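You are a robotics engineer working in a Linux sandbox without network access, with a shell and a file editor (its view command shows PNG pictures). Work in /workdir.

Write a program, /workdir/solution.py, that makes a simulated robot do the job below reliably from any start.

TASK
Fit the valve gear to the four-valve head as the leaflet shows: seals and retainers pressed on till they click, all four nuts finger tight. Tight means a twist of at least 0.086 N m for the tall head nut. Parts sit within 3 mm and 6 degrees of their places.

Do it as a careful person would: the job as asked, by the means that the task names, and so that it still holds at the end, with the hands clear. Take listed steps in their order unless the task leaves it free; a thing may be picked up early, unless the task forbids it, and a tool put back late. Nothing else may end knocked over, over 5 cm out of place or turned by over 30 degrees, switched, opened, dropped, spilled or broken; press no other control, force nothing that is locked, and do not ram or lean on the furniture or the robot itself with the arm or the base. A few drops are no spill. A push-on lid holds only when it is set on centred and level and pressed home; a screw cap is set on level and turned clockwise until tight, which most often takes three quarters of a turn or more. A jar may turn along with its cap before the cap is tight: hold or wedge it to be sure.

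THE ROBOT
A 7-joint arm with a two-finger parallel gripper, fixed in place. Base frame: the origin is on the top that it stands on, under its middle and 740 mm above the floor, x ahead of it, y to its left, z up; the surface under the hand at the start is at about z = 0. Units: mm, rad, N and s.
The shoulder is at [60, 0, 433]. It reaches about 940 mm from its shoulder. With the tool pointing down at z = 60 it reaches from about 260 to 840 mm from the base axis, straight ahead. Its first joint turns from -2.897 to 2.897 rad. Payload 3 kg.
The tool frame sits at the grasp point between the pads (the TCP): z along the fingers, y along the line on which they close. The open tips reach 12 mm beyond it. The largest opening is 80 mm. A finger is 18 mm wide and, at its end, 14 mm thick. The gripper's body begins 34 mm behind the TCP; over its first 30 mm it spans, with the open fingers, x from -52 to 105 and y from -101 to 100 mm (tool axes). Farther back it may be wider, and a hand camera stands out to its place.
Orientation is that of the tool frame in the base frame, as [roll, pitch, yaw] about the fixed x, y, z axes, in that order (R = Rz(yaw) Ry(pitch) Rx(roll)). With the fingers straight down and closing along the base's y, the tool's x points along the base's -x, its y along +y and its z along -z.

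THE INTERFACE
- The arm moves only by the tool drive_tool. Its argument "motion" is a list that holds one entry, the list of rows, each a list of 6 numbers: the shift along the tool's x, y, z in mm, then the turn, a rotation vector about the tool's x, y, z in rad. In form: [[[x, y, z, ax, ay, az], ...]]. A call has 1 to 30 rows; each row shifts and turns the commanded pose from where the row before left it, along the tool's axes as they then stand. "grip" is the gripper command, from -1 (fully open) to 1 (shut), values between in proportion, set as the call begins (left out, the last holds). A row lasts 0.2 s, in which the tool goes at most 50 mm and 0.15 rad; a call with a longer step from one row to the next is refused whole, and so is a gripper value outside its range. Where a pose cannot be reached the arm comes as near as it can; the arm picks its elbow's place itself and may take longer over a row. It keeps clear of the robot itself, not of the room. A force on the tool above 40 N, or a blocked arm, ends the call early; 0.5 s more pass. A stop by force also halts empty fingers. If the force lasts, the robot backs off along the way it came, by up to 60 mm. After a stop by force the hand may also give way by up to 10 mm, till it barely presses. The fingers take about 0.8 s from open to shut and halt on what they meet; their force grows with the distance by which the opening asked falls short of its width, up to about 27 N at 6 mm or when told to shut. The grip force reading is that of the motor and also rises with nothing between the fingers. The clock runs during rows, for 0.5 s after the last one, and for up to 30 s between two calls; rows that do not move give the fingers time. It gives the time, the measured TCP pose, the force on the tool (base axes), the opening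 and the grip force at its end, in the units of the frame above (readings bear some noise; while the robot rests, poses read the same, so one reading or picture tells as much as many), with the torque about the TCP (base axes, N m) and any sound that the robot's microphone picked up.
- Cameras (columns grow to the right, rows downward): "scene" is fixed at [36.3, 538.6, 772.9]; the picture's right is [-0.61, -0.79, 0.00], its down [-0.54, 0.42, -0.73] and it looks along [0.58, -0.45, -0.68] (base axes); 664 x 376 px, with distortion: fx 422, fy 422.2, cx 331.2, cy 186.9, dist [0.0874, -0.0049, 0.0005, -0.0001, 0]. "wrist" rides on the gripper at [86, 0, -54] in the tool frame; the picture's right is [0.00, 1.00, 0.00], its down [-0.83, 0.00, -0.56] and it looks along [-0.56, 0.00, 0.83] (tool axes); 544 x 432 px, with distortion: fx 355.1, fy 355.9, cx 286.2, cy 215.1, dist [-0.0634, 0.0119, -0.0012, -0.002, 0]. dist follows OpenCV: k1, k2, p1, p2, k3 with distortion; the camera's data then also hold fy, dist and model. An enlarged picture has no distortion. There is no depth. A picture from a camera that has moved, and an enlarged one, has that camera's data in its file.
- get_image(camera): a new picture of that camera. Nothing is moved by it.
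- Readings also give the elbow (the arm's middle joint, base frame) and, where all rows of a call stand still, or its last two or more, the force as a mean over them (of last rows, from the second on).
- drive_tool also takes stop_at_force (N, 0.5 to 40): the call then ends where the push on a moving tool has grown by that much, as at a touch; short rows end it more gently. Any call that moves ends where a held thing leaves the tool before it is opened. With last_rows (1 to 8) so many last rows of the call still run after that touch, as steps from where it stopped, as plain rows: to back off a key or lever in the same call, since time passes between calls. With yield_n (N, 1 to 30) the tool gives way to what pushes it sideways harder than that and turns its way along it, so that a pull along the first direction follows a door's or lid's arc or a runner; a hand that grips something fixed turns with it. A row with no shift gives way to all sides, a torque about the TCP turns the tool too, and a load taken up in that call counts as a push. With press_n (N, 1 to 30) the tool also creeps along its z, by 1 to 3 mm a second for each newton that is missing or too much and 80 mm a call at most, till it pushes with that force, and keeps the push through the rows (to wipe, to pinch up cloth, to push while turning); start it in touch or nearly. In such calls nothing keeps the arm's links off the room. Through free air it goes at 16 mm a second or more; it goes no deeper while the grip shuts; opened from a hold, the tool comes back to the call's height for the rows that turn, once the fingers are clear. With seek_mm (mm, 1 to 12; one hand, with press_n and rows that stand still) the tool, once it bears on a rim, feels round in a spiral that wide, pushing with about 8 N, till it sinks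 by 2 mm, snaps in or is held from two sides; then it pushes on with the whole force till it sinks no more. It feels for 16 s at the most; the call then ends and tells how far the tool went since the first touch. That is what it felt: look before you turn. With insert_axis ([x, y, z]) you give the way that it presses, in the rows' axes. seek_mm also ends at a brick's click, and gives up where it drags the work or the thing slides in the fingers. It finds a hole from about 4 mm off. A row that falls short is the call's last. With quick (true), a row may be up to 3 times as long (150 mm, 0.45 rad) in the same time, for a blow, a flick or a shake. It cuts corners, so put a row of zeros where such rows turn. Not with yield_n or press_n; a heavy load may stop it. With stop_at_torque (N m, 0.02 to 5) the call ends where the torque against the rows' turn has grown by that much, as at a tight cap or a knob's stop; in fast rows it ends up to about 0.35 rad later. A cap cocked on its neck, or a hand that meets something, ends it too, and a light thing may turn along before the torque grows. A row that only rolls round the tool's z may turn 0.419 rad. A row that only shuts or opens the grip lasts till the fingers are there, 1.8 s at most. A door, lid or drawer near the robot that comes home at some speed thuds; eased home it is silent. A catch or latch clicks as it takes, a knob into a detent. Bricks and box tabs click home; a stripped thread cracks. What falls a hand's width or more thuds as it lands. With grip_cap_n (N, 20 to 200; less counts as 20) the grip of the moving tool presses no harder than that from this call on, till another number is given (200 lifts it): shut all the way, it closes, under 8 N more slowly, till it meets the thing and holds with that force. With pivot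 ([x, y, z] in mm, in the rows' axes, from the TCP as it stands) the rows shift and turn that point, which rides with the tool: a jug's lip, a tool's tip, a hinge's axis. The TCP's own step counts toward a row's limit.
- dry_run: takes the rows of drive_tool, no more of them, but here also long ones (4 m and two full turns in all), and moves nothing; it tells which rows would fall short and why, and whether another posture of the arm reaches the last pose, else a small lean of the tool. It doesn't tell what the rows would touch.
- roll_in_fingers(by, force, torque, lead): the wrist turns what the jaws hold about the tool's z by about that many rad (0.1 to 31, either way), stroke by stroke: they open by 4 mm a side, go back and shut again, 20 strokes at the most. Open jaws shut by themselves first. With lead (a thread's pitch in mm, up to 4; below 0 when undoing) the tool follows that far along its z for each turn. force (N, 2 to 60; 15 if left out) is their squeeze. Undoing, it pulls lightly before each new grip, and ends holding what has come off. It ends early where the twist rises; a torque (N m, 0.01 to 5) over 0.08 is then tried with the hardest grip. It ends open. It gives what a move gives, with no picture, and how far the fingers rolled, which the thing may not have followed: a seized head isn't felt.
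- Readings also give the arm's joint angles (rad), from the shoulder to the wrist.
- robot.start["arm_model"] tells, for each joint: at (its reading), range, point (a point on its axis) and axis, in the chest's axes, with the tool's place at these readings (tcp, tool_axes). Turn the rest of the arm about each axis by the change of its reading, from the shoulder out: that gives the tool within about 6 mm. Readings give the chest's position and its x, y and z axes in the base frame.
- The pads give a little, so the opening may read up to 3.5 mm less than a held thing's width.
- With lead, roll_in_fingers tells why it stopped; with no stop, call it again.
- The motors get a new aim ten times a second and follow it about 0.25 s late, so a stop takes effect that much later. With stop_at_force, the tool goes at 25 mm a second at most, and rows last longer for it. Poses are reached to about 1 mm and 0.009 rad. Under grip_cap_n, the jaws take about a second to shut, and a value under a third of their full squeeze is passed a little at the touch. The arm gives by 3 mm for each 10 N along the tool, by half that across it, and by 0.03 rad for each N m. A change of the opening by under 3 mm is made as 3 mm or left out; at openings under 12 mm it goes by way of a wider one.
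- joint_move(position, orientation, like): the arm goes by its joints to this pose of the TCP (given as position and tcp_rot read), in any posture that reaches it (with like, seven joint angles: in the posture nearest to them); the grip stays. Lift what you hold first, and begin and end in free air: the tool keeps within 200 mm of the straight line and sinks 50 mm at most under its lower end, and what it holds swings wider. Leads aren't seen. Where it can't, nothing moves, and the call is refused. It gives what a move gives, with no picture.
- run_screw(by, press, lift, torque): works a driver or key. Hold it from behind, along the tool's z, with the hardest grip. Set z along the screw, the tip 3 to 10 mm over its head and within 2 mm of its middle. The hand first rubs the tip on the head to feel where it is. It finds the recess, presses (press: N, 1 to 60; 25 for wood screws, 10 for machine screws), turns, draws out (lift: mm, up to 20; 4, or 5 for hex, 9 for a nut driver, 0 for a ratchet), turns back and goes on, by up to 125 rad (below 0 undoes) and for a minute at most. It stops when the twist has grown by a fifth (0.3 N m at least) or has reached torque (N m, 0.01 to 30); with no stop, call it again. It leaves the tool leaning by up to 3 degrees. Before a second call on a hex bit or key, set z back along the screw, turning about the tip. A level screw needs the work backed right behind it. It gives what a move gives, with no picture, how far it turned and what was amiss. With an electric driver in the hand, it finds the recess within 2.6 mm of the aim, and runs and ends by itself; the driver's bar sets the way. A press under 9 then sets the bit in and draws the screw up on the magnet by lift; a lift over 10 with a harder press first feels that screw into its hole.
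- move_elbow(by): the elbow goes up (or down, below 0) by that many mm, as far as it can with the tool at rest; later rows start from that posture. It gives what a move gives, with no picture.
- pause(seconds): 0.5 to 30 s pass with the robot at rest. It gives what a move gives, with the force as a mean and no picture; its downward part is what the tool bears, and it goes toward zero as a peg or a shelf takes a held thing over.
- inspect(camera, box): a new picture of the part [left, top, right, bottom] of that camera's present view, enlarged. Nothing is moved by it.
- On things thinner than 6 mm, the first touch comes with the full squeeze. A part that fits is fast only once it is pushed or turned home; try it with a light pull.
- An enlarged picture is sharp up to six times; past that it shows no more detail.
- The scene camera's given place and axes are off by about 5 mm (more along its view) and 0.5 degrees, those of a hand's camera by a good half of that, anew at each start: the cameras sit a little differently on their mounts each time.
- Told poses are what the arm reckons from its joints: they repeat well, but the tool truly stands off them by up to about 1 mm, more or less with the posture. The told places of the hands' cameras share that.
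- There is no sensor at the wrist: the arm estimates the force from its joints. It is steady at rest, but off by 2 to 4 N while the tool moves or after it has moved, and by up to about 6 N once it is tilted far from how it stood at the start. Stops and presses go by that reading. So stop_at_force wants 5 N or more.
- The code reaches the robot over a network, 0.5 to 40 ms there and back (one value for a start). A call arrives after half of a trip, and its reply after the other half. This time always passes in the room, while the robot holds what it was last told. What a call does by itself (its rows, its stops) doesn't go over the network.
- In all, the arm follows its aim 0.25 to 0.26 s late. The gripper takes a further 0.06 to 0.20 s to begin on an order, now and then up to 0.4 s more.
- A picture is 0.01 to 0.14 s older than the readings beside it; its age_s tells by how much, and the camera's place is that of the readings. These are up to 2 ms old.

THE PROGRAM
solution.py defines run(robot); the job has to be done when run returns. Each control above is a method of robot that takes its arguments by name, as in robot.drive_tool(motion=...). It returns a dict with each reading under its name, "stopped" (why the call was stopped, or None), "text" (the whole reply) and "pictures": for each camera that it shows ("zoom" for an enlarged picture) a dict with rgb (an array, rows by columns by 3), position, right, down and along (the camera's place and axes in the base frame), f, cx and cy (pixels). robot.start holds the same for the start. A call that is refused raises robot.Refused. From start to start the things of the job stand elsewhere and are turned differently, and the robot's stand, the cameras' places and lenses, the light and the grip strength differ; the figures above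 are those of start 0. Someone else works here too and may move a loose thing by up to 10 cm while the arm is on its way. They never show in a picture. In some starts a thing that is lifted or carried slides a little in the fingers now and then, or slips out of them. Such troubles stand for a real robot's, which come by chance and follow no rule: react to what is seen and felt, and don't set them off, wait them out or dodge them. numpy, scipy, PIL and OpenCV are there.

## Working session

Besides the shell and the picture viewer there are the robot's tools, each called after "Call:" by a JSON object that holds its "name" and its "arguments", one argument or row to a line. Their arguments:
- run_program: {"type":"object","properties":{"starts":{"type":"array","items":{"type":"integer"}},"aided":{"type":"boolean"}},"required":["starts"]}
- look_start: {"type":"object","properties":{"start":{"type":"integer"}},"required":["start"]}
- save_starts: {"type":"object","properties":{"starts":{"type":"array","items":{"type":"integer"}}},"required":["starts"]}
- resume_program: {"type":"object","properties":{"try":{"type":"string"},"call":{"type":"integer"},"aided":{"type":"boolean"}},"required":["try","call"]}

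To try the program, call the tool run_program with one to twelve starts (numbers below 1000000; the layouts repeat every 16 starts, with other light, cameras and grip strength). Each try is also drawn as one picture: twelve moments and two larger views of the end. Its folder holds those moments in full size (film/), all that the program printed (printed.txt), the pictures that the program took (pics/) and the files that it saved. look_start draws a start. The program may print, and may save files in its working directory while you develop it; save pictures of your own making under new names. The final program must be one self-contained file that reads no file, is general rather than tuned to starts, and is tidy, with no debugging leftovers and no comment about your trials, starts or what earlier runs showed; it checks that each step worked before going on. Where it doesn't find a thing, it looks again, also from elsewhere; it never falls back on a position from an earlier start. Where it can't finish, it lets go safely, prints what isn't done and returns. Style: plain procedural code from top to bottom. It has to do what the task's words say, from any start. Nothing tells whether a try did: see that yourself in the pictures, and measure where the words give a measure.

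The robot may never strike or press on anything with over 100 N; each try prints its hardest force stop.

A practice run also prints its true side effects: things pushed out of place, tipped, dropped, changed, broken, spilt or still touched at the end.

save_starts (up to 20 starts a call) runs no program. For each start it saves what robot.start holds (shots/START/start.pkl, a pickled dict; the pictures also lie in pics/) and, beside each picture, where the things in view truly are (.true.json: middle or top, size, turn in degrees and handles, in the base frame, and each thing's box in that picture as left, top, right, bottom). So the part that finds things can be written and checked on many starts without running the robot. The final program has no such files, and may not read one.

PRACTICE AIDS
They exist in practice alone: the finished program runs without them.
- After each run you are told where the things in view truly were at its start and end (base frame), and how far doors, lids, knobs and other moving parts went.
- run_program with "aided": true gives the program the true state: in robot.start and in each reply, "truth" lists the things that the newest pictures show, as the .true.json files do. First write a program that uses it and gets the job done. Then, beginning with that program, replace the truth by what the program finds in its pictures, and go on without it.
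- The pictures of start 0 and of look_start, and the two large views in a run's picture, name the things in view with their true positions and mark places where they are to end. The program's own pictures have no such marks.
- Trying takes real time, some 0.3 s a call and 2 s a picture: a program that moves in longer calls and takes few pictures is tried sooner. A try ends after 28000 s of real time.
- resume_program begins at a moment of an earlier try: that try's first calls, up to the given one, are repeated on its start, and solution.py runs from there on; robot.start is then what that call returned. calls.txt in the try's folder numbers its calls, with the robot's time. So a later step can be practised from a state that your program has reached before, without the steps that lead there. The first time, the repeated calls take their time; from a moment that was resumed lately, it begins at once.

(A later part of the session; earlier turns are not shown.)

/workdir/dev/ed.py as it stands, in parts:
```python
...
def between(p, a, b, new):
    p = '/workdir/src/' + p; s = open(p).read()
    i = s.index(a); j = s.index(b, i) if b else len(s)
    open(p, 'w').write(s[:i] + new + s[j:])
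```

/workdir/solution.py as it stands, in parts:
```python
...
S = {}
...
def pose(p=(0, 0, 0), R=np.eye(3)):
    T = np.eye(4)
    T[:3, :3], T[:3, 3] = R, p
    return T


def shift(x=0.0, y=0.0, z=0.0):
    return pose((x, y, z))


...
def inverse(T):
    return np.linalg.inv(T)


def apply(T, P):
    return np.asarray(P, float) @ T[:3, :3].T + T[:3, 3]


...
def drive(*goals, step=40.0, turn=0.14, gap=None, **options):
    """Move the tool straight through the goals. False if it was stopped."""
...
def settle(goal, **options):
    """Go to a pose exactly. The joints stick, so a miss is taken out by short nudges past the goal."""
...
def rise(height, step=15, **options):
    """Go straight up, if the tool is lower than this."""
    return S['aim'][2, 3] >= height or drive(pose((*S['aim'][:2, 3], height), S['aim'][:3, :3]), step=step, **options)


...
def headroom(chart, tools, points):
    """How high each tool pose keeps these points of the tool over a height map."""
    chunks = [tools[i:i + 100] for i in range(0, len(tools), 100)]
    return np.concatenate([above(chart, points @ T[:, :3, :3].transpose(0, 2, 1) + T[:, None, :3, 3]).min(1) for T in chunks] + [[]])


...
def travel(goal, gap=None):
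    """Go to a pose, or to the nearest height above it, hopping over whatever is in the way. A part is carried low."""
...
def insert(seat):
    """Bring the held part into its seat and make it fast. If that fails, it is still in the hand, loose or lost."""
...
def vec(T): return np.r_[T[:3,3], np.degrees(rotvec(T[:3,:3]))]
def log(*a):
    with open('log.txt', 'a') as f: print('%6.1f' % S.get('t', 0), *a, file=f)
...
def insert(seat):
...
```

```bash
cd /workdir; for s in runs/044_start{73,92}; do echo == $s; grep -A6 "  drag " $s/log.txt | grep "drag\|on top\|above 40\|force on the tool passed\|too" | grep -v "changed by" | cut -c1-150 | sed -n 10,70p; done; sed -n 1,255p src/10_shapes.py | grep -n "retainer\|seal\|head" 
```

```text
== runs/044_start73
 877.6     on top [-0.25 -1.02  2.22] 3.8
 879.8     dragged [ 6.39  1.73 74.12] 1.9
 885.0   drag 3.7 9 8 1 [  2.28   2.55  91.29 167.81  44.96 -25.36] [ 8.  4. 12.  1.]
 906.0     on top [ 0.33 -0.26  1.75] 0.8
 909.0     dragged [-0.93  1.39 74.05] 2.9
 915.0   plan 22.49 width 13 tool z [-0.  0. -1.] G [-6.  0. 16.] set 50
1069.6   drag 1.4 9 7 -23 [  3.29 -18.8   90.   180.    -0.     0.  ] [ 4.  4. 12.  1.]
1087.9     on top [-0.14  0.35  0.95] 0.8
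1090.0     dragged [  4.73 -22.87  72.75] 3.8
1095.2   drag 1.4 9 5 -24 [  1.21 -19.51  90.     0.   180.    -0.  ] [-4. -4. 12.  1.]
1119.9     on top [-0.01  0.21  0.85] 1.9
1121.8     dragged [  4.17 -23.72  72.85] 1.6
1130.3   drag 1.0 9 4 -24 [  0.13 -17.18  90.   173.87  46.59   0.  ] [-0.  8. 12.  1.]
1148.6     on top [-0.04 -0.28  1.05] 1.3
1150.8     dragged [  1.55 -24.45  72.75] 4.6
1155.9   drag 1.0 9 3 -24 [  3.33 -15.96  90.   180.    -0.     0.  ] [ 0.  8. 12.  1.]
1172.4     ! p [ 504.8 -113.2   91.7] F [ 2.6  0.5 -1.2] gap 0.0 STOP stopped in row 7: the force on the tool passed its limit at 40 N (the readings a
1174.3     on top [0.79 0.14 1.05] 2.9
1177.0     dragged [  0.03 -22.49  72.95] 1.5
1182.3   drag 0.5 9 2 -22 [  1.8  -18.45  90.     0.   180.    -0.  ] [ 0. -4. 12.  1.]
1205.5     on top [0.35 0.35 0.85] 2.0
1208.1     dragged [  0.31 -23.01  72.75] 2.4
1216.6   drag 1.0 9 1 -23 [ -3.28 -16.03  90.   173.87  46.59   0.  ] [ 0.  8. 12.  1.]
1236.8     on top [ 1.06 -0.16  1.05] 2.2
1239.2     dragged [ -0.85 -23.17  72.95] 3.7
1244.2   drag 0.0 9 0 -23 [ -0.3  -23.27  90.   180.    -0.     0.  ] [ 0.  0. 12.  1.]
1261.1     on top [0.06 0.01 1.65] 2.1
1265.0     dragged [ 0.21 -0.06 73.15] 2.6
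1270.2   drag 0.0 9 -1 -22 [ -0.73 -22.05  90.     0.   180.    -0.  ] [-0. -0. 12.  1.]
1292.7     on top [-0.18 -0.22  0.85] 2.0
1296.1     dragged [  0.18 -11.66  72.95] 3.7
1304.4   drag 0.5 9 -1 -20 [ -3.02 -16.04  90.   173.87  46.59   0.  ] [ 0.  4. 12.  1.]
1319.9     on top [0.44 0.26 0.85] 2.2
1323.4     dragged [ 0.   -8.96 72.65] 2.6
1330.5   plan 8.55 width 22.0 tool z [-0.08 -0.15 -0.98] G [ 0.22 -0.    8.23] set 40
1473.7   drag 0.0 9 -2 -15 [ -2.03 -15.07  90.   180.    -0.    -0.  ] [ 0.  0. 12.  1.]
1488.4     on top [-0.5   0.12  1.15] 3.2
1491.7     dragged [ 0.4  -9.43 72.75] 4.4
1497.0   plan 16.44 width 10 tool z [-0.15  0.09 -0.98] G [ 9. -0. 15.] set -10
1527.5   drag 0.0 9 -2 -14 [  -1.65  -14.25   90.    -23.49 -178.46    0.  ] [ 0.  0. 12.  1.]
1542.0     on top [0.45 0.23 1.05] 2.5
1545.8     dragged [ 0.76 -0.73 73.25] 9.1
1553.0   drag 1.4 9 -11 -17 [ -7.48 -12.94  90.   180.    -0.    -0.  ] [-4.  4. 12.  1.]
1568.8     on top [ 0.24 -0.22  0.65] 1.3
1571.6     dragged [  0.78 -15.98  73.15] 5.0
1576.9   drag 0.0 9 -8 -17 [  -7.63  -16.95   90.     23.49 -178.46    0.  ] [ 0. -0. 12.  1.]
1603.2     on top [0.11 0.55 0.95] 2.5
1607.5     dragged [-0.23  0.12 72.85] 3.4
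1615.4   plan 20.34 width 10 tool z [ 0.15 -0.09 -0.98] G [-0. -0. 17.] set 10
1639.2   drag 0.0 9 -7 -12 [  -7.4   -11.83   90.    -23.49 -178.46    0.  ] [ 0.  0. 12.  1.]
1647.4     on top [-0.32 -0.19  1.25] 2.1
1649.4     dragged [ -5.83 -11.54  72.95] 3.6
1657.3   drag 1.3 9 -9 -14 [ -4.62 -13.8   90.   180.    -0.    -0.  ] [-4.  0. 12.  1.]
1678.0     on top [0.06 0.15 0.75] 1.5
1681.4     dragged [ -1.34 -13.96  72.75] 2.6
1705.3   drag 0.0 9 -6 -13 [  -5.89  -13.5    90.     23.49 -178.46    0.  ] [ 0.  0. 12.  1.]
1724.2     on top [-0.02 -0.24  1.15] 3.1
1726.4     dragged [ -3.92 -13.6   73.15] 1.2
1736.7   drag 0.0 9 -6 -14 [ -5.61 -14.5   90.   180.    -0.    -0.  ] [ 0.  0. 12.  1.]
1757.7     on top [ 0.37 -0.34  0.95] 1.8
1761.6     dragged [ 0.06 -0.17 72.95] 1.3
== runs/044_start92
 554.2   drag 1.0 9 3 -26 [  -0.98  -18.77   89.56 -173.87  -46.59   -0.  ] [ 0.  8. 12.  1.]
 573.5     on top [ 0.55 -0.39  0.98] 1.6
 578.1     dragged [-1.55 -0.48 72.98] 4.0
 583.0   plan 10.45 width 13.0 tool z [ 0.  0. -1.] G [-0.  0.  7.] set 0
1275.9   drag 3.1 9 12 -24 [  4.   -11.57  90.   180.     0.     0.  ] [ 8. 12. 12.  1.]
1294.0     on top [ 0.23 -0.1   0.55] 1.4
1296.2     dragged [  9.22 -23.23  72.35] 3.4
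1301.4   drag 3.1 9 11 -24 [  3.03 -11.69  90.    -0.   180.    -0.  ] [ -8. -12.  12.   1.]
1326.3     on top [ 0.66 -0.71  0.55] 1.9
1328.2     dragged [  9.85 -23.87  72.45] 4.5
1335.6   drag 6.1 9 11 -24 [  2.78 -12.32  90.   180.     0.     0.  ] [ 8. 12. 12.  1.]
1357.1     on top [-0.46 -0.07  0.55] 1.3
1358.9     dragged [ 10.7  -24.02  72.55] 4.1
1364.1   drag 6.1 9 10 -24 [  2.08 -12.12  90.   180.     0.     0.  ] [ 8. 12. 12.  1.]
1381.6     on top [-0.52  0.06  0.95] 1.7
1383.7     dragged [  5.4  -24.36  72.55] 3.4
1388.9   drag 2.8 9 9 -24 [  3.58 -14.02  90.    23.49 178.46  -0.  ] [-8. -8. 12.  1.]
1413.2     on top [ 0.71 -0.84  0.55] 3.2
1415.4     dragged [  4.46 -24.    72.55] 4.5
1422.4   drag 1.0 9 9 -24 [  5.02 -17.3   90.   173.87  46.59   0.  ] [ 0.  8. 12.  1.]
1441.6     on top [-0.38  0.42  0.35] 1.3
1443.7     dragged [  5.41 -24.17  72.55] 2.8
1448.9   drag 1.7 9 8 -24 [  3.82 -16.2   90.   180.     0.     0.  ] [ 4.  8. 12.  1.]
1468.7     on top [-0.06  0.04  0.45] 1.4
1471.2     dragged [ -0.31 -24.17  72.45] 5.4
1476.4   drag 1.7 9 7 -24 [  2.9  -16.02  90.    -0.   180.    -0.  ] [-4. -8. 12.  1.]
1497.0     on top [-0.28  0.22  0.65] 2.2
1501.6     dragged [ 0.38 -0.2  71.15] 1.8
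1509.2   drag 1.0 9 7 -23 [  3.17 -16.25  90.   173.87  46.59   0.  ] [ 0.  8. 12.  1.]
1523.0     on top [-0.15 -0.33  0.65] 2.7
1525.4     dragged [  2.38 -23.11  72.35] 7.1
1577.2   drag 1.7 9 6 -23 [  1.93 -15.18  90.   180.     0.     0.  ] [ 4.  8. 12.  1.]
1591.9     on top [ 0.02 -0.23  0.45] 2.5
1593.8     dragged [  4.7  -23.37  72.45] 4.0
1599.0   drag 1.4 9 6 -23 [  1.62 -18.69  90.    -0.   180.    -0.  ] [-4. -4. 12.  1.]
1626.5     on top [ 0.22 -0.    0.55] 2.3
1629.4     dragged [ -0.32 -18.87  72.35] 3.9
1639.8   drag 2.8 9 5 -22 [  1.88 -11.07  90.   173.87 -46.59   0.  ] [ 8.  8. 12.  1.]
1658.3     on top [ 0.57 -0.59  0.55] 2.3
1660.9     dragged [  0.17 -21.7   72.35] 2.8
1666.1   drag 0.5 9 4 -21 [  3.82 -17.36  90.   180.     0.     0.  ] [-0.  4. 12.  1.]
1681.6     on top [ 0.01 -0.51  0.55] 1.1
1683.8     dragged [  1.33 -21.28  72.45] 2.7
1689.1   drag 0.5 9 4 -22 [  3.7  -17.65  90.    -0.   180.    -0.  ] [ 0. -4. 12.  1.]
1715.3     on top [-0.08 -0.24  0.55] 1.9
1718.3     dragged [ -0.15 -16.54  72.45] 3.9
1726.0   drag 0.5 7 3 -21 [  0.99 -17.64  90.   173.87  46.59   0.  ] [ 0.  4. 12.  1.]
1747.8     on top [-0.09 -0.51  0.45] 1.4
1750.2     dragged [  0.57 -20.81  72.65] 5.1
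1755.6   drag 0.5 9 2 -21 [  2.38 -16.54  90.   180.     0.     0.  ] [-0.  4. 12.  1.]
1773.0     on top [ 0.87 -0.41  0.35] 1.4
1775.2     dragged [ -0.09 -21.    72.45] 3.5
1780.4   drag 0.0 9 2 -21 [  1.86 -20.68  90.    -0.   180.    -0.  ] [ 0.  0. 12.  1.]
1805.0     on top [ 0.08 -0.37  0.75] 2.7
1807.3     dragged [  0.19 -20.82  72.65] 4.0
1815.0   drag 0.5 7 2 -21 [  0.03 -17.62  90.   173.87  46.59   0.  ] [ 0.  4. 12.  1.]
1834.5     on top [ 0.24 -0.22  0.45] 2.3
1837.2     dragged [ -0.42 -21.38  72.35] 2.5
1842.4   drag 0.0 9 1 -21 [  1.14 -20.62  90.   180.     0.     0.  ] [-0.  0. 12.  1.]
1857.2     ! p [ 474.6 -148.2   91.6] F [-0.5 -0.9 -0.5] gap 0.2 STOP stopped in row 7: the force on the tool passed its limit at 40 N (the readings a
1859.1     on top [ 0.31 -1.23  0.95] 1.1
1:"""Fit the valve gear to the four-valve head: seals, springs, retainers, camshaft, dowels, carrier, nuts.
65:def facing(p, heading, tilt=0.0):
66:    """Tool pose with the fingers down and the camera looking along the heading; a positive tilt raises the camera."""
67:    return pose(p) @ spin('z', heading) @ spin('y', np.pi + tilt)
160:BEARING_TOP, STEM_TOP, STUD_TOP = 89.0, 110.0, 121.0  # in the head's frame
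163:def head_model():
164:    """The head on its plate: x points to the dark port, the camshaft's gear belongs at -y."""
208:    """The board with its cleats and pegs, in the frame of the head that it carries."""
241:    head=head_model(), board=board_model(), leaflet=leaflet_model(),
243:    seal=model(lathe((6.5, -6), (6.5, 1), (5.2, 2.8), (5.2, 3.45), (5.6, 3.45), (5.6, 4.2), (5, 4.2), (5, 5.35), (4.4, 6))
246:    retainer=model(lathe((7, -6), (7.8, -5.2), (7.8, -3), (11, -3), (11, 0.5), (6.5, 1.25), (6.5, 6))
```

```bash
cd /workdir; cp -r src src_044; cat > /tmp/e.py <<'EOF'
import sys; sys.path.insert(0, '/workdir/dev')
from ed import *
between('60_grasp.py', "    clear = (headroom(tight, tools, hand) > 0) & np.isfinite(price)\n    if abs(x) > 36", "def free_place", '''    clear = (headroom(tight, tools, hand) > 0) & (headroom(tight, track[1] @ tools, hand) > 0) & np.isfinite(price)
    if abs(x) > 36 or abs(y) > 38 or np.hypot(x, y) < 3 or not clear.any():
        return False
    tools, price = tools[clear], price[clear]
    count = np.cumprod([headroom(tight, U @ tools, hand) > 0 for U in track], 0).sum(0)
    best = np.argmin(price - count + 2 * (headroom(roomy, tools, hand) < 0))
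    tool = tools[best]
    log('  drag', round(price[best], 1), count[best], round(x), round(y), vec(inverse(S['head']) @ tool), inverse(tool) @ (*top, 1))  #D
    thing['failed'].append(tool)
    if travel(shift(z=15) @ tool, 1) and settle(shift(z=6) @ tool, step=3, stop_at_force=8):
        drive(shift(z=-3) @ tool, step=1, stop_at_force=6)
        start = shift(z=S['tool'][2, 3] - tool[2, 3] - 1.5) @ tool
        log('    on top', (S['tool'] - tool)[:3, 3], round(S['force'], 1))  #D
        drive(start)
        drive(*[U @ start for U in track[:count[best]]], step=3, stop_at_force=12)
        log('    dragged', apply(inverse(S['head']), S['tool'][:3, 3] - tool[:3, 3] + thing['T'][:3, 3]), round(S['force'], 1))  #D
        thing['T'] = pose((S['tool'] - tool)[:3, 3] * (0.7, 0.7, 0)) @ thing['T']
    rise(S['aim'][2, 3] + 35, 5)
    return True


''')
EOF
cat dev/ed.py; python3 /tmp/e.py; sed -n '/^def drag/,/^def free_place/p' src/60_grasp.py | tail -25; cat mk.sh; ./mk.sh debug; python3 -c "import ast;ast.parse(open('solution.py').read())"
```

```text
def sub(p, old, new, count=1):
    p = '/workdir/src/' + p; s = open(p).read()
    assert old in s, (p, old)
    open(p, 'w').write(s.replace(old, new, count))
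def between(p, a, b, new):
    p = '/workdir/src/' + p; s = open(p).read()
    i = s.index(a); j = s.index(b, i) if b else len(s)
    open(p, 'w').write(s[:i] + new + s[j:])
    price = (reachable(turns)[1][:, None] + np.hypot(offsets[:, 0] / 3, offsets[:, 1] / 8)).ravel()
    price += tried(thing, tools) + 10 * (1 + tools[:, 2, 2])
    tight, roomy = (relief(obstacles(thing), top, 260, 1, margin, 0.5) for margin in (0.7, 2.5))
    clear = (headroom(tight, tools, hand) > 0) & (headroom(tight, track[1] @ tools, hand) > 0) & np.isfinite(price)
    if abs(x) > 36 or abs(y) > 38 or np.hypot(x, y) < 3 or not clear.any():
        return False
    tools, price = tools[clear], price[clear]
    count = np.cumprod([headroom(tight, U @ tools, hand) > 0 for U in track], 0).sum(0)
    best = np.argmin(price - count + 2 * (headroom(roomy, tools, hand) < 0))
    tool = tools[best]
    log('  drag', round(price[best], 1), count[best], round(x), round(y), vec(inverse(S['head']) @ tool), inverse(tool) @ (*top, 1))  #D
    thing['failed'].append(tool)
    if travel(shift(z=15) @ tool, 1) and settle(shift(z=6) @ tool, step=3, stop_at_force=8):
        drive(shift(z=-3) @ tool, step=1, stop_at_force=6)
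        start = shift(z=S['tool'][2, 3] - tool[2, 3] - 1.5) @ tool
        log('    on top', (S['tool'] - tool)[:3, 3], round(S['force'], 1))  #D
        drive(start)
        drive(*[U @ start for U in track[:count[best]]], step=3, stop_at_force=12)
        log('    dragged', apply(inverse(S['head']), S['tool'][:3, 3] - tool[:3, 3] + thing['T'][:3, 3]), round(S['force'], 1))  #D
        thing['T'] = pose((S['tool'] - tool)[:3, 3] * (0.7, 0.7, 0)) @ thing['T']
    rise(S['aim'][2, 3] + 35, 5)
    return True


def free_place(held):
#!/bin/bash
cd /workdir
if [ "$1" = final ]; then cat src/*.py | grep -v '#D$' > solution.py
elif [ "$1" = debug ]; then cat src/*.py exp/dbg.py > solution.py
else cat src/*.py exp/dbg.py exp/$1.py > solution.py; fi
python3 -c "import solution" && wc -l solution.py
2011 solution.py
```

Call:
{"name": "run_program", "arguments": {
  "starts": [80,81,82,83,84,85,86,87,88,89,90,91]
}}

```text
start 80: the program ran to its end; ended at 2595 s after 1539 calls; force stops 0; side effects: none; picture: runs/045_start80/film.png
truly, at the start (base frame, mm): valve spring middle [702.0, 180.0, 17.0], turned -33.0 degrees; valve spring middle [625.0, -116.0, 29.0], turned -119.0 degrees; valve spring middle [875.0, -5.0, 29.0], turned 36.0 degrees; valve spring middle [555.0, 153.0, 29.0], turned -93.0 degrees; camshaft middle [404.0, 48.0, 32.0], turned 172.0 degrees; hollow dowel middle [240.0, 52.0, 20.0], turned -64.0 degrees; hollow dowel middle [471.0, 123.0, 20.0], turned 87.0 degrees; rocker carrier middle [275.0, -40.0, 32.0], turned 180.0 degrees; stem seal middle [436.0, 132.0, 18.0], turned -91.0 degrees; spring retainer middle [783.0, -74.0, 18.0], turned 55.0 degrees; stem seal middle [567.0, -108.0, 18.0], turned 160.0 degrees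; spring retainer middle [737.0, -110.0, 18.0], turned 154.0 degrees; stem seal middle [877.0, -96.0, 18.0], turned -39.0 degrees; spring retainer middle [507.0, -115.0, 18.0], turned 158.0 degrees; stem seal middle [832.0, -115.0, 18.0], turned -5.0 degrees; spring retainer middle [796.0, 48.0, 18.0], turned -61.0 degrees
truly, at the end (base frame, mm): valve spring middle [574.0, -6.0, 84.0], turned 96.0 degrees; valve spring middle [509.0, 24.0, 84.0], turned 99.0 degrees; valve spring middle [574.0, 24.0, 84.0], turned 10.0 degrees; valve spring middle [508.0, -5.0, 84.0], turned 125.0 degrees; camshaft middle [541.0, 14.0, 90.0], turned 180.0 degrees; rocker carrier middle [541.0, 10.0, 110.0], turned 0.0 degrees; spring retainer middle [574.0, 25.0, 104.0], turned 51.0 degrees; spring retainer middle [574.0, -5.0, 104.0], turned -54.0 degrees; spring retainer middle [508.0, -5.0, 104.0], turned 7.0 degrees; spring retainer middle [508.0, 25.0, 104.0], turned 22.0 degrees; tall head nut middle [518.0, -34.0, 121.0], turned 73.0 degrees; tall head nut middle [564.0, 54.0, 121.0], turned 132.0 degrees; tall head nut middle [518.0, 54.0, 121.0], turned -23.0 degrees; tall head nut middle [564.0, -34.0, 121.0], turned -24.0 degrees; four-valve head middle [541.0, 10.0, 67.0], turned -180.0 degrees; valve gear parts board middle [541.0, 20.0, 13.0], turned 180.0 degrees
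The valve gear is fitted and all four nuts are tight.

start 81: the program ran to its end; ended at 2382 s after 1438 calls; force stops 0; side effects: none; picture: runs/045_start81/film.png
truly, at the start (base frame, mm): valve spring middle [676.0, 264.0, 29.0], turned 11.0 degrees; valve spring middle [686.0, 215.0, 29.0], turned -140.0 degrees; valve spring middle [562.0, 414.0, 29.0], turned -115.0 degrees; valve spring middle [450.0, 165.0, 17.0], turned 74.0 degrees; camshaft middle [264.0, 467.0, 22.0], turned 84.0 degrees; hollow dowel middle [115.0, 431.0, 20.0], turned 116.0 degrees; hollow dowel middle [79.0, 361.0, 8.0], turned -177.0 degrees; rocker carrier middle [175.0, 260.0, 32.0], turned -180.0 degrees; stem seal middle [771.0, 439.0, 18.0], turned -99.0 degrees; spring retainer middle [305.0, 338.0, 18.0], turned 17.0 degrees; stem seal middle [551.0, 290.0, 18.0], turned -119.0 degrees; spring retainer middle [570.0, 164.0, 6.0], turned 73.0 degrees; stem seal middle [807.0, 179.0, 6.0], turned 53.0 degrees; spring retainer middle [588.0, 245.0, 18.0], turned 107.0 degrees; stem seal middle [633.0, 167.0, 6.0], turned -38.0 degrees; spring retainer middle [740.0, 370.0, 18.0], turned -101.0 degrees
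truly, at the end (base frame, mm): valve spring middle [474.0, 295.0, 84.0], turned 152.0 degrees; valve spring middle [474.0, 325.0, 84.0], turned 7.0 degrees; valve spring middle [408.0, 295.0, 84.0], turned -124.0 degrees; camshaft middle [441.0, 314.0, 90.0], turned -180.0 degrees; rocker carrier middle [441.0, 310.0, 110.0], turned 0.0 degrees; spring retainer middle [474.0, 325.0, 104.0], turned 99.0 degrees; spring retainer middle [408.0, 325.0, 104.0], turned 156.0 degrees; spring retainer middle [408.0, 295.0, 104.0], turned -113.0 degrees; spring retainer middle [474.0, 295.0, 104.0], turned 158.0 degrees; tall head nut middle [464.0, 354.0, 121.0], turned -48.0 degrees; tall head nut middle [464.0, 266.0, 121.0], turned 36.0 degrees; tall head nut middle [418.0, 354.0, 121.0], turned 36.0 degrees; tall head nut middle [418.0, 266.0, 121.0], turned -48.0 degrees; four-valve head middle [441.0, 310.0, 67.0], turned -180.0 degrees; valve gear parts board middle [441.0, 320.0, 13.0], turned -180.0 degrees; valve gear leaflet middle [401.0, -10.0, 133.0], turned -168.0 degrees
The valve gear is fitted and all four nuts are tight.

start 82: the program ran to its end; ended at 2558 s after 1505 calls; force stops 0; side effects: none; picture: runs/045_start82/film.png
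truly, at the start (base frame, mm): valve spring middle [730.0, 159.0, 29.0], turned 120.0 degrees; valve spring middle [874.0, 117.0, 29.0], turned -115.0 degrees; valve spring middle [811.0, 372.0, 17.0], turned -117.0 degrees; valve spring middle [678.0, 240.0, 29.0], turned -96.0 degrees; camshaft middle [357.0, 140.0, 28.0], turned -1.0 degrees; hollow dowel middle [259.0, 218.0, 20.0], turned -63.0 degrees; hollow dowel middle [417.0, 342.0, 20.0], turned -123.0 degrees; rocker carrier middle [186.0, 333.0, 27.0], turned 26.0 degrees; stem seal middle [711.0, 378.0, 6.0], turned 45.0 degrees; spring retainer middle [726.0, 116.0, 18.0], turned -87.0 degrees; stem seal middle [668.0, 369.0, 6.0], turned -173.0 degrees; spring retainer middle [776.0, 61.0, 6.0], turned 121.0 degrees; stem seal middle [484.0, 374.0, 6.0], turned 53.0 degrees; spring retainer middle [724.0, 72.0, 10.0], turned 54.0 degrees; stem seal middle [608.0, 345.0, 18.0], turned 34.0 degrees; spring retainer middle [825.0, 169.0, 18.0], turned 27.0 degrees
truly, at the end (base frame, mm): valve spring middle [506.0, 195.0, 84.0], turned -93.0 degrees; valve spring middle [573.0, 225.0, 84.0], turned -72.0 degrees; valve spring middle [573.0, 194.0, 84.0], turned 90.0 degrees; camshaft middle [539.0, 214.0, 90.0], turned 180.0 degrees; rocker carrier middle [540.0, 209.0, 110.0], turned 0.0 degrees; spring retainer middle [506.0, 195.0, 104.0], turned -110.0 degrees; spring retainer middle [507.0, 225.0, 104.0], turned -67.0 degrees; spring retainer middle [573.0, 224.0, 104.0], turned -67.0 degrees; spring retainer middle [572.0, 194.0, 104.0], turned 179.0 degrees; tall head nut middle [563.0, 253.0, 121.0], turned -168.0 degrees; tall head nut middle [562.0, 165.0, 121.0], turned -143.0 degrees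; tall head nut middle [516.0, 166.0, 121.0], turned -168.0 degrees; tall head nut middle [517.0, 254.0, 121.0], turned -85.0 degrees; four-valve head middle [539.0, 210.0, 67.0], turned 180.0 degrees; valve gear parts board middle [540.0, 220.0, 13.0], turned 180.0 degrees; valve gear leaflet middle [640.0, -97.0, 133.0], turned -178.0 degrees
The valve gear is fitted and all four nuts are tight.

start 83: the program ran to its end; ended at 2533 s after 1523 calls; force stops 0; side effects: none; picture: runs/045_start83/film.png
truly, at the start (base frame, mm): valve spring middle [598.0, 362.0, 29.0], turned -84.0 degrees; valve spring middle [557.0, 384.0, 29.0], turned 94.0 degrees; valve spring middle [687.0, 113.0, 17.0], turned 77.0 degrees; valve spring middle [477.0, 137.0, 29.0], turned 4.0 degrees; camshaft middle [290.0, 230.0, 35.0], turned 180.0 degrees; hollow dowel middle [354.0, 370.0, 20.0], turned 155.0 degrees; hollow dowel middle [170.0, 114.0, 8.0], turned 171.0 degrees; rocker carrier middle [175.0, 210.0, 32.0], turned 180.0 degrees; stem seal middle [604.0, 117.0, 6.0], turned 43.0 degrees; spring retainer middle [767.0, 327.0, 18.0], turned 139.0 degrees; stem seal middle [418.0, 385.0, 18.0], turned 105.0 degrees; spring retainer middle [421.0, 142.0, 18.0], turned 76.0 degrees; stem seal middle [736.0, 408.0, 18.0], turned 126.0 degrees; spring retainer middle [761.0, 168.0, 18.0], turned -10.0 degrees; stem seal middle [565.0, 323.0, 18.0], turned 166.0 degrees; spring retainer middle [564.0, 152.0, 18.0], turned 12.0 degrees
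truly, at the end (base frame, mm): valve spring middle [473.0, 246.0, 84.0], turned -78.0 degrees; valve spring middle [473.0, 276.0, 84.0], turned 136.0 degrees; valve spring middle [407.0, 246.0, 84.0], turned -55.0 degrees; camshaft middle [440.0, 265.0, 90.0], turned 180.0 degrees; rocker carrier middle [440.0, 261.0, 110.0], turned -180.0 degrees; spring retainer middle [473.0, 246.0, 104.0], turned -127.0 degrees; spring retainer middle [407.0, 276.0, 104.0], turned 96.0 degrees; spring retainer middle [473.0, 276.0, 104.0], turned 84.0 degrees; spring retainer middle [407.0, 246.0, 104.0], turned -70.0 degrees; tall head nut middle [463.0, 305.0, 121.0], turned 72.0 degrees; tall head nut middle [417.0, 305.0, 121.0], turned 95.0 degrees; tall head nut middle [417.0, 217.0, 121.0], turned 71.0 degrees; tall head nut middle [463.0, 217.0, 121.0], turned 156.0 degrees; four-valve head middle [440.0, 261.0, 67.0], turned 180.0 degrees; valve gear parts board middle [440.0, 270.0, 13.0], turned 180.0 degrees; valve gear leaflet middle [408.0, -55.0, 133.0], turned 176.0 degrees
The valve gear is fitted and all four nuts are tight.

start 84: the program ran to its end; ended at 2157 s after 1312 calls; force stops 0; side effects: none; picture: runs/045_start84/film.png
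truly, at the start (base frame, mm): valve spring middle [274.0, -571.0, 29.0], turned 0.0 degrees; valve spring middle [133.0, -749.0, 29.0], turned -51.0 degrees; valve spring middle [395.0, -412.0, 29.0], turned -37.0 degrees; valve spring middle [402.0, -642.0, 29.0], turned -114.0 degrees; camshaft middle [79.0, -293.0, 16.0], turned 2.0 degrees; hollow dowel middle [139.0, -407.0, 20.0], turned -107.0 degrees; hollow dowel middle [348.0, -108.0, 20.0], turned -152.0 degrees; rocker carrier middle [210.0, -175.0, 32.0], turned 90.0 degrees; stem seal middle [222.0, -734.0, 18.0], turned 89.0 degrees; spring retainer middle [433.0, -572.0, 6.0], turned -81.0 degrees; stem seal middle [110.0, -586.0, 6.0], turned -81.0 degrees; spring retainer middle [388.0, -522.0, 18.0], turned -165.0 degrees; stem seal middle [402.0, -748.0, 18.0], turned -136.0 degrees; spring retainer middle [168.0, -668.0, 18.0], turned -19.0 degrees; stem seal middle [365.0, -656.0, 18.0], turned -86.0 degrees; spring retainer middle [150.0, -559.0, 18.0], turned -75.0 degrees
truly, at the end (base frame, mm): valve spring middle [245.0, -408.0, 84.0], turned 134.0 degrees; valve spring middle [276.0, -473.0, 84.0], turned -1.0 degrees; valve spring middle [246.0, -474.0, 84.0], turned -175.0 degrees; camshaft middle [264.0, -440.0, 90.0], turned 90.0 degrees; rocker carrier middle [260.0, -441.0, 110.0], turned 90.0 degrees; spring retainer middle [246.0, -473.0, 104.0], turned -157.0 degrees; spring retainer middle [276.0, -407.0, 104.0], turned -110.0 degrees; spring retainer middle [276.0, -473.0, 104.0], turned -57.0 degrees; spring retainer middle [246.0, -407.0, 104.0], turned 72.0 degrees; tall head nut middle [305.0, -417.0, 121.0], turned 126.0 degrees; tall head nut middle [217.0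, -463.0, 121.0], turned 67.0 degrees; tall head nut middle [305.0, -463.0, 121.0], turned 103.0 degrees; tall head nut middle [217.0, -417.0, 121.0], turned 104.0 degrees; four-valve head middle [261.0, -440.0, 67.0], turned 90.0 degrees; valve gear parts board middle [270.0, -440.0, 13.0], turned 90.0 degrees; valve gear leaflet middle [-30.0, -477.0, 133.0], turned 90.0 degrees
The valve gear is fitted and all four nuts are tight.

start 85: the program ran to its end; ended at 2440 s after 1513 calls; force stops 0; side effects: none; picture: runs/045_start85/film.png
truly, at the start (base frame, mm): valve spring middle [665.0, 387.0, 12.0], turned -1.0 degrees; valve spring middle [755.0, 277.0, 29.0], turned -96.0 degrees; valve spring middle [767.0, 47.0, 12.0], turned -180.0 degrees; valve spring middle [650.0, 186.0, 29.0], turned 97.0 degrees; camshaft middle [121.0, 342.0, 22.0], turned 89.0 degrees; hollow dowel middle [371.0, 154.0, 20.0], turned -102.0 degrees; hollow dowel middle [363.0, 70.0, 8.0], turned -30.0 degrees; rocker carrier middle [254.0, 154.0, 32.0], turned 6.0 degrees; stem seal middle [672.0, 70.0, 6.0], turned 55.0 degrees; spring retainer middle [804.0, 316.0, 18.0], turned 116.0 degrees; stem seal middle [809.0, 225.0, 18.0], turned 131.0 degrees; spring retainer middle [820.0, 62.0, 6.0], turned 177.0 degrees; stem seal middle [694.0, 131.0, 18.0], turned -105.0 degrees; spring retainer middle [515.0, 317.0, 18.0], turned -164.0 degrees; stem seal middle [854.0, 235.0, 6.0], turned 52.0 degrees; spring retainer middle [771.0, 134.0, 18.0], turned -67.0 degrees
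truly, at the end (base frame, mm): valve spring middle [524.0, 196.0, 84.0], turned -117.0 degrees; valve spring middle [524.0, 226.0, 84.0], turned 81.0 degrees; valve spring middle [458.0, 196.0, 84.0], turned -3.0 degrees; camshaft middle [491.0, 216.0, 90.0], turned -180.0 degrees; rocker carrier middle [491.0, 211.0, 110.0], turned 0.0 degrees; spring retainer middle [524.0, 226.0, 104.0], turned 20.0 degrees; spring retainer middle [458.0, 226.0, 104.0], turned -6.0 degrees; spring retainer middle [458.0, 196.0, 104.0], turned 158.0 degrees; spring retainer middle [524.0, 196.0, 104.0], turned -131.0 degrees; tall head nut middle [514.0, 167.0, 121.0], turned -25.0 degrees; tall head nut middle [468.0, 167.0, 121.0], turned -50.0 degrees; tall head nut middle [514.0, 255.0, 121.0], turned -109.0 degrees; tall head nut middle [468.0, 255.0, 121.0], turned 36.0 degrees; four-valve head middle [491.0, 211.0, 67.0], turned 180.0 degrees; valve gear parts board middle [491.0, 220.0, 13.0], turned 180.0 degrees; valve gear leaflet middle [592.0, -100.0, 133.0], turned 175.0 degrees
The valve gear is fitted and all four nuts are tight.

start 86: the program ran to its end; ended at 2120 s after 1239 calls; force stops 0; side effects: none; picture: runs/045_start86/film.png
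truly, at the start (base frame, mm): valve spring middle [560.0, 4.0, 29.0], turned 57.0 degrees; valve spring middle [523.0, -279.0, 29.0], turned 17.0 degrees; valve spring middle [660.0, -448.0, 29.0], turned -64.0 degrees; valve spring middle [725.0, -240.0, 29.0], turned -58.0 degrees; camshaft middle [269.0, 167.0, 22.0], turned 40.0 degrees; hollow dowel middle [468.0, 47.0, 20.0], turned 82.0 degrees; hollow dowel middle [368.0, 235.0, 8.0], turned -93.0 degrees; rocker carrier middle [245.0, -39.0, 27.0], turned -37.0 degrees; stem seal middle [639.0, -295.0, 18.0], turned 31.0 degrees; spring retainer middle [545.0, 51.0, 8.0], turned -50.0 degrees; stem seal middle [510.0, -319.0, 18.0], turned -3.0 degrees; spring retainer middle [558.0, -364.0, 18.0], turned 113.0 degrees; stem seal middle [618.0, -10.0, 6.0], turned 6.0 degrees; spring retainer middle [641.0, -198.0, 18.0], turned 174.0 degrees; stem seal middle [476.0, -258.0, 18.0], turned -180.0 degrees; spring retainer middle [607.0, -396.0, 18.0], turned 79.0 degrees
truly, at the end (base frame, mm): valve spring middle [483.0, -94.0, 84.0], turned -62.0 degrees; valve spring middle [462.0, -115.0, 84.0], turned 84.0 degrees; valve spring middle [530.0, -141.0, 84.0], turned 101.0 degrees; valve spring middle [508.0, -162.0, 84.0], turned 33.0 degrees; camshaft middle [499.0, -125.0, 90.0], turned 135.0 degrees; rocker carrier middle [496.0, -128.0, 110.0], turned -45.0 degrees; spring retainer middle [508.0, -162.0, 104.0], turned -133.0 degrees; spring retainer middle [483.0, -94.0, 104.0], turned 118.0 degrees; spring retainer middle [462.0, -115.0, 104.0], turned -159.0 degrees; spring retainer middle [530.0, -141.0, 104.0], turned 90.0 degrees; tall head nut middle [511.0, -81.0, 121.0], turned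 51.0 degrees; tall head nut middle [481.0, -176.0, 121.0], turned -129.0 degrees; tall head nut middle [543.0, -113.0, 121.0], turned -153.0 degrees; tall head nut middle [448.0, -143.0, 121.0], turned -154.0 degrees; four-valve head middle [496.0, -128.0, 67.0], turned 135.0 degrees; valve gear parts board middle [503.0, -121.0, 13.0], turned 135.0 degrees
The valve gear is fitted and all four nuts are tight.

start 87: the program ran to its end; ended at 2374 s after 1327 calls; force stops 0; side effects: none; picture: runs/045_start87/film.png
truly, at the start (base frame, mm): valve spring middle [374.0, -333.0, 17.0], turned -71.0 degrees; valve spring middle [222.0, -717.0, 29.0], turned -83.0 degrees; valve spring middle [54.0, -518.0, 11.0], turned 91.0 degrees; valve spring middle [179.0, -713.0, 29.0], turned -54.0 degrees; camshaft middle [367.0, -121.0, 22.0], turned -24.0 degrees; hollow dowel middle [65.0, -370.0, 6.0], turned -90.0 degrees; hollow dowel middle [379.0, -206.0, 8.0], turned 99.0 degrees; rocker carrier middle [160.0, -175.0, 32.0], turned 90.0 degrees; stem seal middle [203.0, -780.0, 18.0], turned -12.0 degrees; spring retainer middle [325.0, -567.0, 18.0], turned 126.0 degrees; stem seal middle [232.0, -675.0, 18.0], turned 140.0 degrees; spring retainer middle [379.0, -764.0, 6.0], turned -154.0 degrees; stem seal middle [349.0, -371.0, 18.0], turned -89.0 degrees; spring retainer middle [190.0, -595.0, 18.0], turned 116.0 degrees; stem seal middle [233.0, -771.0, 18.0], turned 10.0 degrees; spring retainer middle [377.0, -589.0, 6.0], turned 132.0 degrees
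truly, at the end (base frame, mm): valve spring middle [226.0, -408.0, 84.0], turned -162.0 degrees; valve spring middle [226.0, -474.0, 84.0], turned -142.0 degrees; valve spring middle [196.0, -409.0, 84.0], turned 108.0 degrees; valve spring middle [196.0, -474.0, 84.0], turned -95.0 degrees; camshaft middle [215.0, -441.0, 90.0], turned 90.0 degrees; rocker carrier middle [211.0, -442.0, 110.0], turned -90.0 degrees; spring retainer middle [226.0, -408.0, 104.0], turned 52.0 degrees; spring retainer middle [226.0, -474.0, 104.0], turned -112.0 degrees; spring retainer middle [196.0, -408.0, 104.0], turned 68.0 degrees; spring retainer middle [196.0, -474.0, 104.0], turned 129.0 degrees; tall head nut middle [167.0, -464.0, 121.0], turned 126.0 degrees; tall head nut middle [255.0, -418.0, 121.0], turned 66.0 degrees; tall head nut middle [167.0, -418.0, 121.0], turned 162.0 degrees; tall head nut middle [255.0, -464.0, 121.0], turned -78.0 degrees; four-valve head middle [211.0, -441.0, 67.0], turned 90.0 degrees; valve gear parts board middle [220.0, -441.0, 13.0], turned 90.0 degrees
The valve gear is fitted and all four nuts are tight.

start 88: the program ran to its end; ended at 678 s after 546 calls; force stops 0; side effects: none; picture: runs/045_start88/film.png
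truly, at the start (base frame, mm): valve spring middle [556.0, 438.0, 11.0], turned -2.0 degrees; valve spring middle [647.0, 245.0, 29.0], turned 139.0 degrees; valve spring middle [612.0, 116.0, 17.0], turned -91.0 degrees; valve spring middle [612.0, 314.0, 29.0], turned 0.0 degrees; camshaft middle [340.0, 230.0, 35.0], turned 180.0 degrees; hollow dowel middle [381.0, 381.0, 20.0], turned 69.0 degrees; hollow dowel middle [544.0, 368.0, 20.0], turned -164.0 degrees; rocker carrier middle [225.0, 210.0, 32.0], turned -180.0 degrees; stem seal middle [428.0, 405.0, 18.0], turned -155.0 degrees; spring retainer middle [353.0, 418.0, 11.0], turned 4.0 degrees; stem seal middle [736.0, 265.0, 18.0], turned -36.0 degrees; spring retainer middle [781.0, 424.0, 6.0], turned -40.0 degrees; stem seal middle [815.0, 199.0, 18.0], turned -69.0 degrees; spring retainer middle [815.0, 329.0, 18.0], turned -95.0 degrees; stem seal middle [702.0, 391.0, 18.0], turned -153.0 degrees; spring retainer middle [686.0, 303.0, 18.0], turned 29.0 degrees
truly, at the end (base frame, mm): valve spring middle [458.0, 275.0, 84.0], turned 90.0 degrees; valve spring middle [458.0, 245.0, 84.0], turned -135.0 degrees; valve spring middle [612.0, 116.0, 17.0], turned -91.0 degrees; valve spring middle [524.0, 245.0, 84.0], turned 108.0 degrees; camshaft middle [340.0, 230.0, 35.0], turned 180.0 degrees; hollow dowel middle [381.0, 381.0, 20.0], turned 69.0 degrees; hollow dowel middle [544.0, 368.0, 20.0], turned -164.0 degrees; rocker carrier middle [225.0, 210.0, 32.0], turned -180.0 degrees; spring retainer middle [353.0, 418.0, 11.0], turned 4.0 degrees; spring retainer middle [781.0, 424.0, 6.0], turned -40.0 degrees; stem seal middle [523.0, 275.0, 83.0], turned -22.0 degrees; spring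 retainer middle [815.0, 329.0, 18.0], turned -95.0 degrees; spring retainer middle [686.0, 303.0, 18.0], turned 29.0 degrees; tall head nut middle [498.0, 157.0, 19.0], turned 128.0 degrees; tall head nut middle [373.0, 317.0, 19.0], turned 13.0 degrees; tall head nut middle [151.0, 389.0, 19.0], turned -138.0 degrees
Stopped because a spring was not found. Not fitted: 1 x spring, 4 x retainer, 1 x camshaft, 2 x dowel, 1 x carrier, 4 x nut

start 89: the program ran to its end; ended at 2808 s after 1634 calls; force stops 1, the hardest at 40 N; side effects: none; picture: runs/045_start89/film.png
truly, at the start (base frame, mm): valve spring middle [535.0, -367.0, 17.0], turned 159.0 degrees; valve spring middle [591.0, -69.0, 29.0], turned 173.0 degrees; valve spring middle [794.0, -165.0, 11.0], turned -45.0 degrees; valve spring middle [754.0, -350.0, 29.0], turned 137.0 degrees; camshaft middle [296.0, 179.0, 22.0], turned 33.0 degrees; hollow dowel middle [385.0, -197.0, 20.0], turned 125.0 degrees; hollow dowel middle [510.0, 92.0, 6.0], turned -45.0 degrees; rocker carrier middle [260.0, -40.0, 32.0], turned 12.0 degrees; stem seal middle [471.0, 102.0, 18.0], turned -21.0 degrees; spring retainer middle [344.0, -181.0, 6.0], turned 132.0 degrees; stem seal middle [823.0, -280.0, 18.0], turned -78.0 degrees; spring retainer middle [583.0, -237.0, 18.0], turned -118.0 degrees; stem seal middle [797.0, -302.0, 18.0], turned 129.0 degrees; spring retainer middle [675.0, -107.0, 18.0], turned 173.0 degrees; stem seal middle [599.0, -20.0, 18.0], turned 47.0 degrees; spring retainer middle [620.0, -470.0, 6.0], turned -73.0 degrees
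truly, at the end (base frame, mm): valve spring middle [462.0, -116.0, 84.0], turned 31.0 degrees; valve spring middle [509.0, -163.0, 84.0], turned 12.0 degrees; valve spring middle [530.0, -141.0, 84.0], turned 40.0 degrees; camshaft middle [498.0, -125.0, 90.0], turned 135.0 degrees; rocker carrier middle [496.0, -128.0, 110.0], turned 135.0 degrees; spring retainer middle [462.0, -116.0, 104.0], turned -65.0 degrees; spring retainer middle [483.0, -94.0, 104.0], turned 21.0 degrees; spring retainer middle [508.0, -162.0, 104.0], turned -179.0 degrees; spring retainer middle [530.0, -141.0, 104.0], turned -67.0 degrees; tall head nut middle [510.0, -81.0, 121.0], turned 173.0 degrees; tall head nut middle [481.0, -176.0, 121.0], turned 52.0 degrees; tall head nut middle [543.0, -113.0, 121.0], turned -93.0 degrees; tall head nut middle [448.0, -143.0, 121.0], turned -92.0 degrees; four-valve head middle [496.0, -128.0, 67.0], turned 135.0 degrees; valve gear parts board middle [503.0, -121.0, 13.0], turned 135.0 degrees; valve gear leaflet middle [338.0, -376.0, 133.0], turned 137.0 degrees
The valve gear is fitted and all four nuts are tight.

start 90: the program ran to its end; ended at 2335 s after 1337 calls; force stops 0; side effects: none; picture: runs/045_start90/film.png
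truly, at the start (base frame, mm): valve spring middle [467.0, -88.0, 29.0], turned -67.0 degrees; valve spring middle [254.0, 40.0, 29.0], turned 4.0 degrees; valve spring middle [196.0, -13.0, 11.0], turned 135.0 degrees; valve spring middle [448.0, 55.0, 29.0], turned 176.0 degrees; camshaft middle [764.0, 194.0, 24.0], turned 147.0 degrees; hollow dowel middle [634.0, 244.0, 20.0], turned -164.0 degrees; hollow dowel middle [636.0, 448.0, 20.0], turned 70.0 degrees; rocker carrier middle [696.0, 400.0, 32.0], turned 45.0 degrees; stem seal middle [617.0, 67.0, 18.0], turned 135.0 degrees; spring retainer middle [268.0, 111.0, 6.0], turned 136.0 degrees; stem seal middle [327.0, 94.0, 18.0], turned -113.0 degrees; spring retainer middle [374.0, -176.0, 6.0], turned -145.0 degrees; stem seal middle [286.0, -34.0, 18.0], turned 153.0 degrees; spring retainer middle [583.0, -18.0, 6.0], turned 96.0 degrees; stem seal middle [388.0, -133.0, 18.0], turned -153.0 degrees; spring retainer middle [397.0, 197.0, 18.0], turned 122.0 degrees
truly, at the end (base frame, mm): valve spring middle [579.0, 188.0, 84.0], turned -173.0 degrees; valve spring middle [511.0, 163.0, 84.0], turned 143.0 degrees; valve spring middle [532.0, 142.0, 84.0], turned -32.0 degrees; valve spring middle [557.0, 209.0, 84.0], turned 37.0 degrees; camshaft middle [548.0, 173.0, 90.0], turned 45.0 degrees; rocker carrier middle [545.0, 176.0, 110.0], turned -135.0 degrees; spring retainer middle [511.0, 163.0, 104.0], turned -4.0 degrees; spring retainer middle [532.0, 142.0, 104.0], turned 113.0 degrees; spring retainer middle [579.0, 188.0, 104.0], turned -87.0 degrees; spring retainer middle [558.0, 210.0, 104.0], turned -56.0 degrees; tall head nut middle [592.0, 161.0, 121.0], turned 140.0 degrees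; tall head nut middle [498.0, 191.0, 121.0], turned 80.0 degrees; tall head nut middle [560.0, 128.0, 121.0], turned -4.0 degrees; tall head nut middle [530.0, 223.0, 121.0], turned -124.0 degrees; four-valve head middle [545.0, 176.0, 67.0], turned 45.0 degrees; valve gear parts board middle [552.0, 169.0, 13.0], turned 45.0 degrees
The valve gear is fitted and all four nuts are tight.

start 91: the program ran to its end; ended at 2392 s after 1455 calls; force stops 0; side effects: none; picture: runs/045_start91/film.png
truly, at the start (base frame, mm): valve spring middle [552.0, -438.0, 29.0], turned -157.0 degrees; valve spring middle [532.0, -526.0, 11.0], turned -42.0 degrees; valve spring middle [594.0, -418.0, 29.0], turned -75.0 degrees; camshaft middle [272.0, -191.0, 34.0], turned -43.0 degrees; hollow dowel middle [442.0, -83.0, 20.0], turned -16.0 degrees; hollow dowel middle [526.0, -102.0, 20.0], turned -66.0 degrees; rocker carrier middle [312.0, -19.0, 32.0], turned -133.0 degrees; stem seal middle [402.0, -106.0, 18.0], turned 6.0 degrees; spring retainer middle [725.0, -436.0, 18.0], turned 46.0 degrees; stem seal middle [517.0, -51.0, 6.0], turned 119.0 degrees; spring retainer middle [683.0, -527.0, 6.0], turned -20.0 degrees; stem seal middle [663.0, -239.0, 18.0], turned -119.0 degrees; spring retainer middle [817.0, -353.0, 6.0], turned -21.0 degrees; stem seal middle [711.0, -249.0, 6.0], turned 173.0 degrees; spring retainer middle [707.0, -341.0, 18.0], turned -175.0 degrees; tall head nut middle [340.0, -264.0, 19.0], turned 76.0 degrees
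truly, at the end (base frame, mm): valve spring middle [474.0, -268.0, 84.0], turned 137.0 degrees; valve spring middle [448.0, -200.0, 84.0], turned -3.0 degrees; valve spring middle [495.0, -247.0, 84.0], turned -175.0 degrees; valve spring middle [427.0, -221.0, 84.0], turned -99.0 degrees; camshaft middle [464.0, -231.0, 90.0], turned 135.0 degrees; rocker carrier middle [461.0, -234.0, 110.0], turned -45.0 degrees; spring retainer middle [448.0, -200.0, 104.0], turned -53.0 degrees; spring retainer middle [495.0, -247.0, 104.0], turned -107.0 degrees; spring retainer middle [474.0, -268.0, 104.0], turned 21.0 degrees; spring retainer middle [427.0, -221.0, 104.0], turned 115.0 degrees; tall head nut middle [414.0, -249.0, 121.0], turned -153.0 degrees; tall head nut middle [476.0, -187.0, 121.0], turned 110.0 degrees; tall head nut middle [508.0, -219.0, 121.0], turned -33.0 degrees; tall head nut middle [446.0, -281.0, 121.0], turned 109.0 degrees; four-valve head middle [461.0, -234.0, 67.0], turned 135.0 degrees; valve gear parts board middle [468.0, -227.0, 13.0], turned 135.0 degrees
The valve gear is fitted and all four nuts are tight.
```

```bash
cd /workdir; cp -r src src_045; cat lg.sh; ./lg.sh 045_start88 440 700 170 | tail -90
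```

```text
#!/bin/bash
# lg.sh RUN from to : compact log between two sim times
awk -v a=${2:-0} -v b=${3:-99999} '$1>=a && $1<=b' /workdir/runs/$1/log.txt | sed -E 's/STOP stopped in row [0-9]+: the force on the tool changed[^{]*/touch /; s/STOP stopped in row [0-9]+: the force on the tool passed[^{]*/40N /; s/ +/ /g; s/the twist at the wrist rose to the torque asked for/TIGHT/' | cut -c1-${4:-170}
 446.2 miss [-0.61 0.13 0.3 0.09 -0.17 -0.14]
 447.1 gap 22.4 of 23
 448.4 inhand 0.63 [-0.04 0.12 -0.27] [-0.23 0.25 0.03]
 452.6 head 0.75 [ 0.05 -0.31 -0.04]
 452.6 inhand 0.66 [-0.01 0.03 0.07] [0.02 0.08 0.03]
 459.2 ! p [458.1 275.3 98.2] F [ 0.9 -0.3 4.3] gap 22.4 touch 
 463.5 lower -0.2 F 4.4 miss [0.19 0.38]
 467.4 ! p [458.6 275. 113.2] F [-0.3 -1.1 1.7] gap 15.2 touch 
 468.9 lower 0.2 F 2.0 miss [0.84 0.67]
 470.6 cpu 143
 470.6 ===== spring [-33. 15. 83.3]
 473.4 examine spring 46 0.94 [612.24 313.01 29. ] [ 0.59 0.23 -0. ] 0
 473.4 plan 0.0 width 23 tool z [-0. 0. -1.] G [ 0. 0. 15.] direct
 479.9 hover 0.88 [0.81 0.21 0. ] 0
 486.9 miss [ 0.01 0.19 0.4 0.02 0.11 -0.04]
 487.8 gap 21.8 of 23
 489.1 inhand 0.67 [ 0.03 0.2 -0.24] [ 0.11 1.28 -0.02]
 494.8 head 0.69 [ 0.09 -0.2 -0.07]
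 494.8 inhand 0.67 [-0.08 -0.03 0.27] [ 0.12 -0.03 0.01]
 499.7 lower -0.6 F 10.9 miss [0.16 0.2 ]
 508.1 ! p [523.8 244.5 113. ] F [ 1. -0.5 3.4] gap 14.9 touch 
 509.6 lower 0.0 F 3.6 miss [0.24 0.22]
 511.3 cpu 147
 511.3 ===== spring [-33. -15. 83.3]
 511.3 SEEK spring None 1 1
 539.4 spot 0.71 [-0.04 0. ] dowel 30 0.52 [381.59 379.87 20. ] 0 dowel
 539.4 spot 0.71 [ 0.3 -0.07] spring -21 0.17 [389.82 312.59 28.49] 90 None
 568.1 spot 0.77 [ 0.35 -0.1 ] spring -30 0.04 [403.14 169.09 29. ] 0 None
 622.3 spot 0.12 [-0.3 -0.49] spring 23 0.0 [612.61 114.73 17. ] 0 None
 650.9 spot 0.75 [-0.05 -0.02] dowel 47 0.75 [382.05 380.2 20. ] 0 dowel
```

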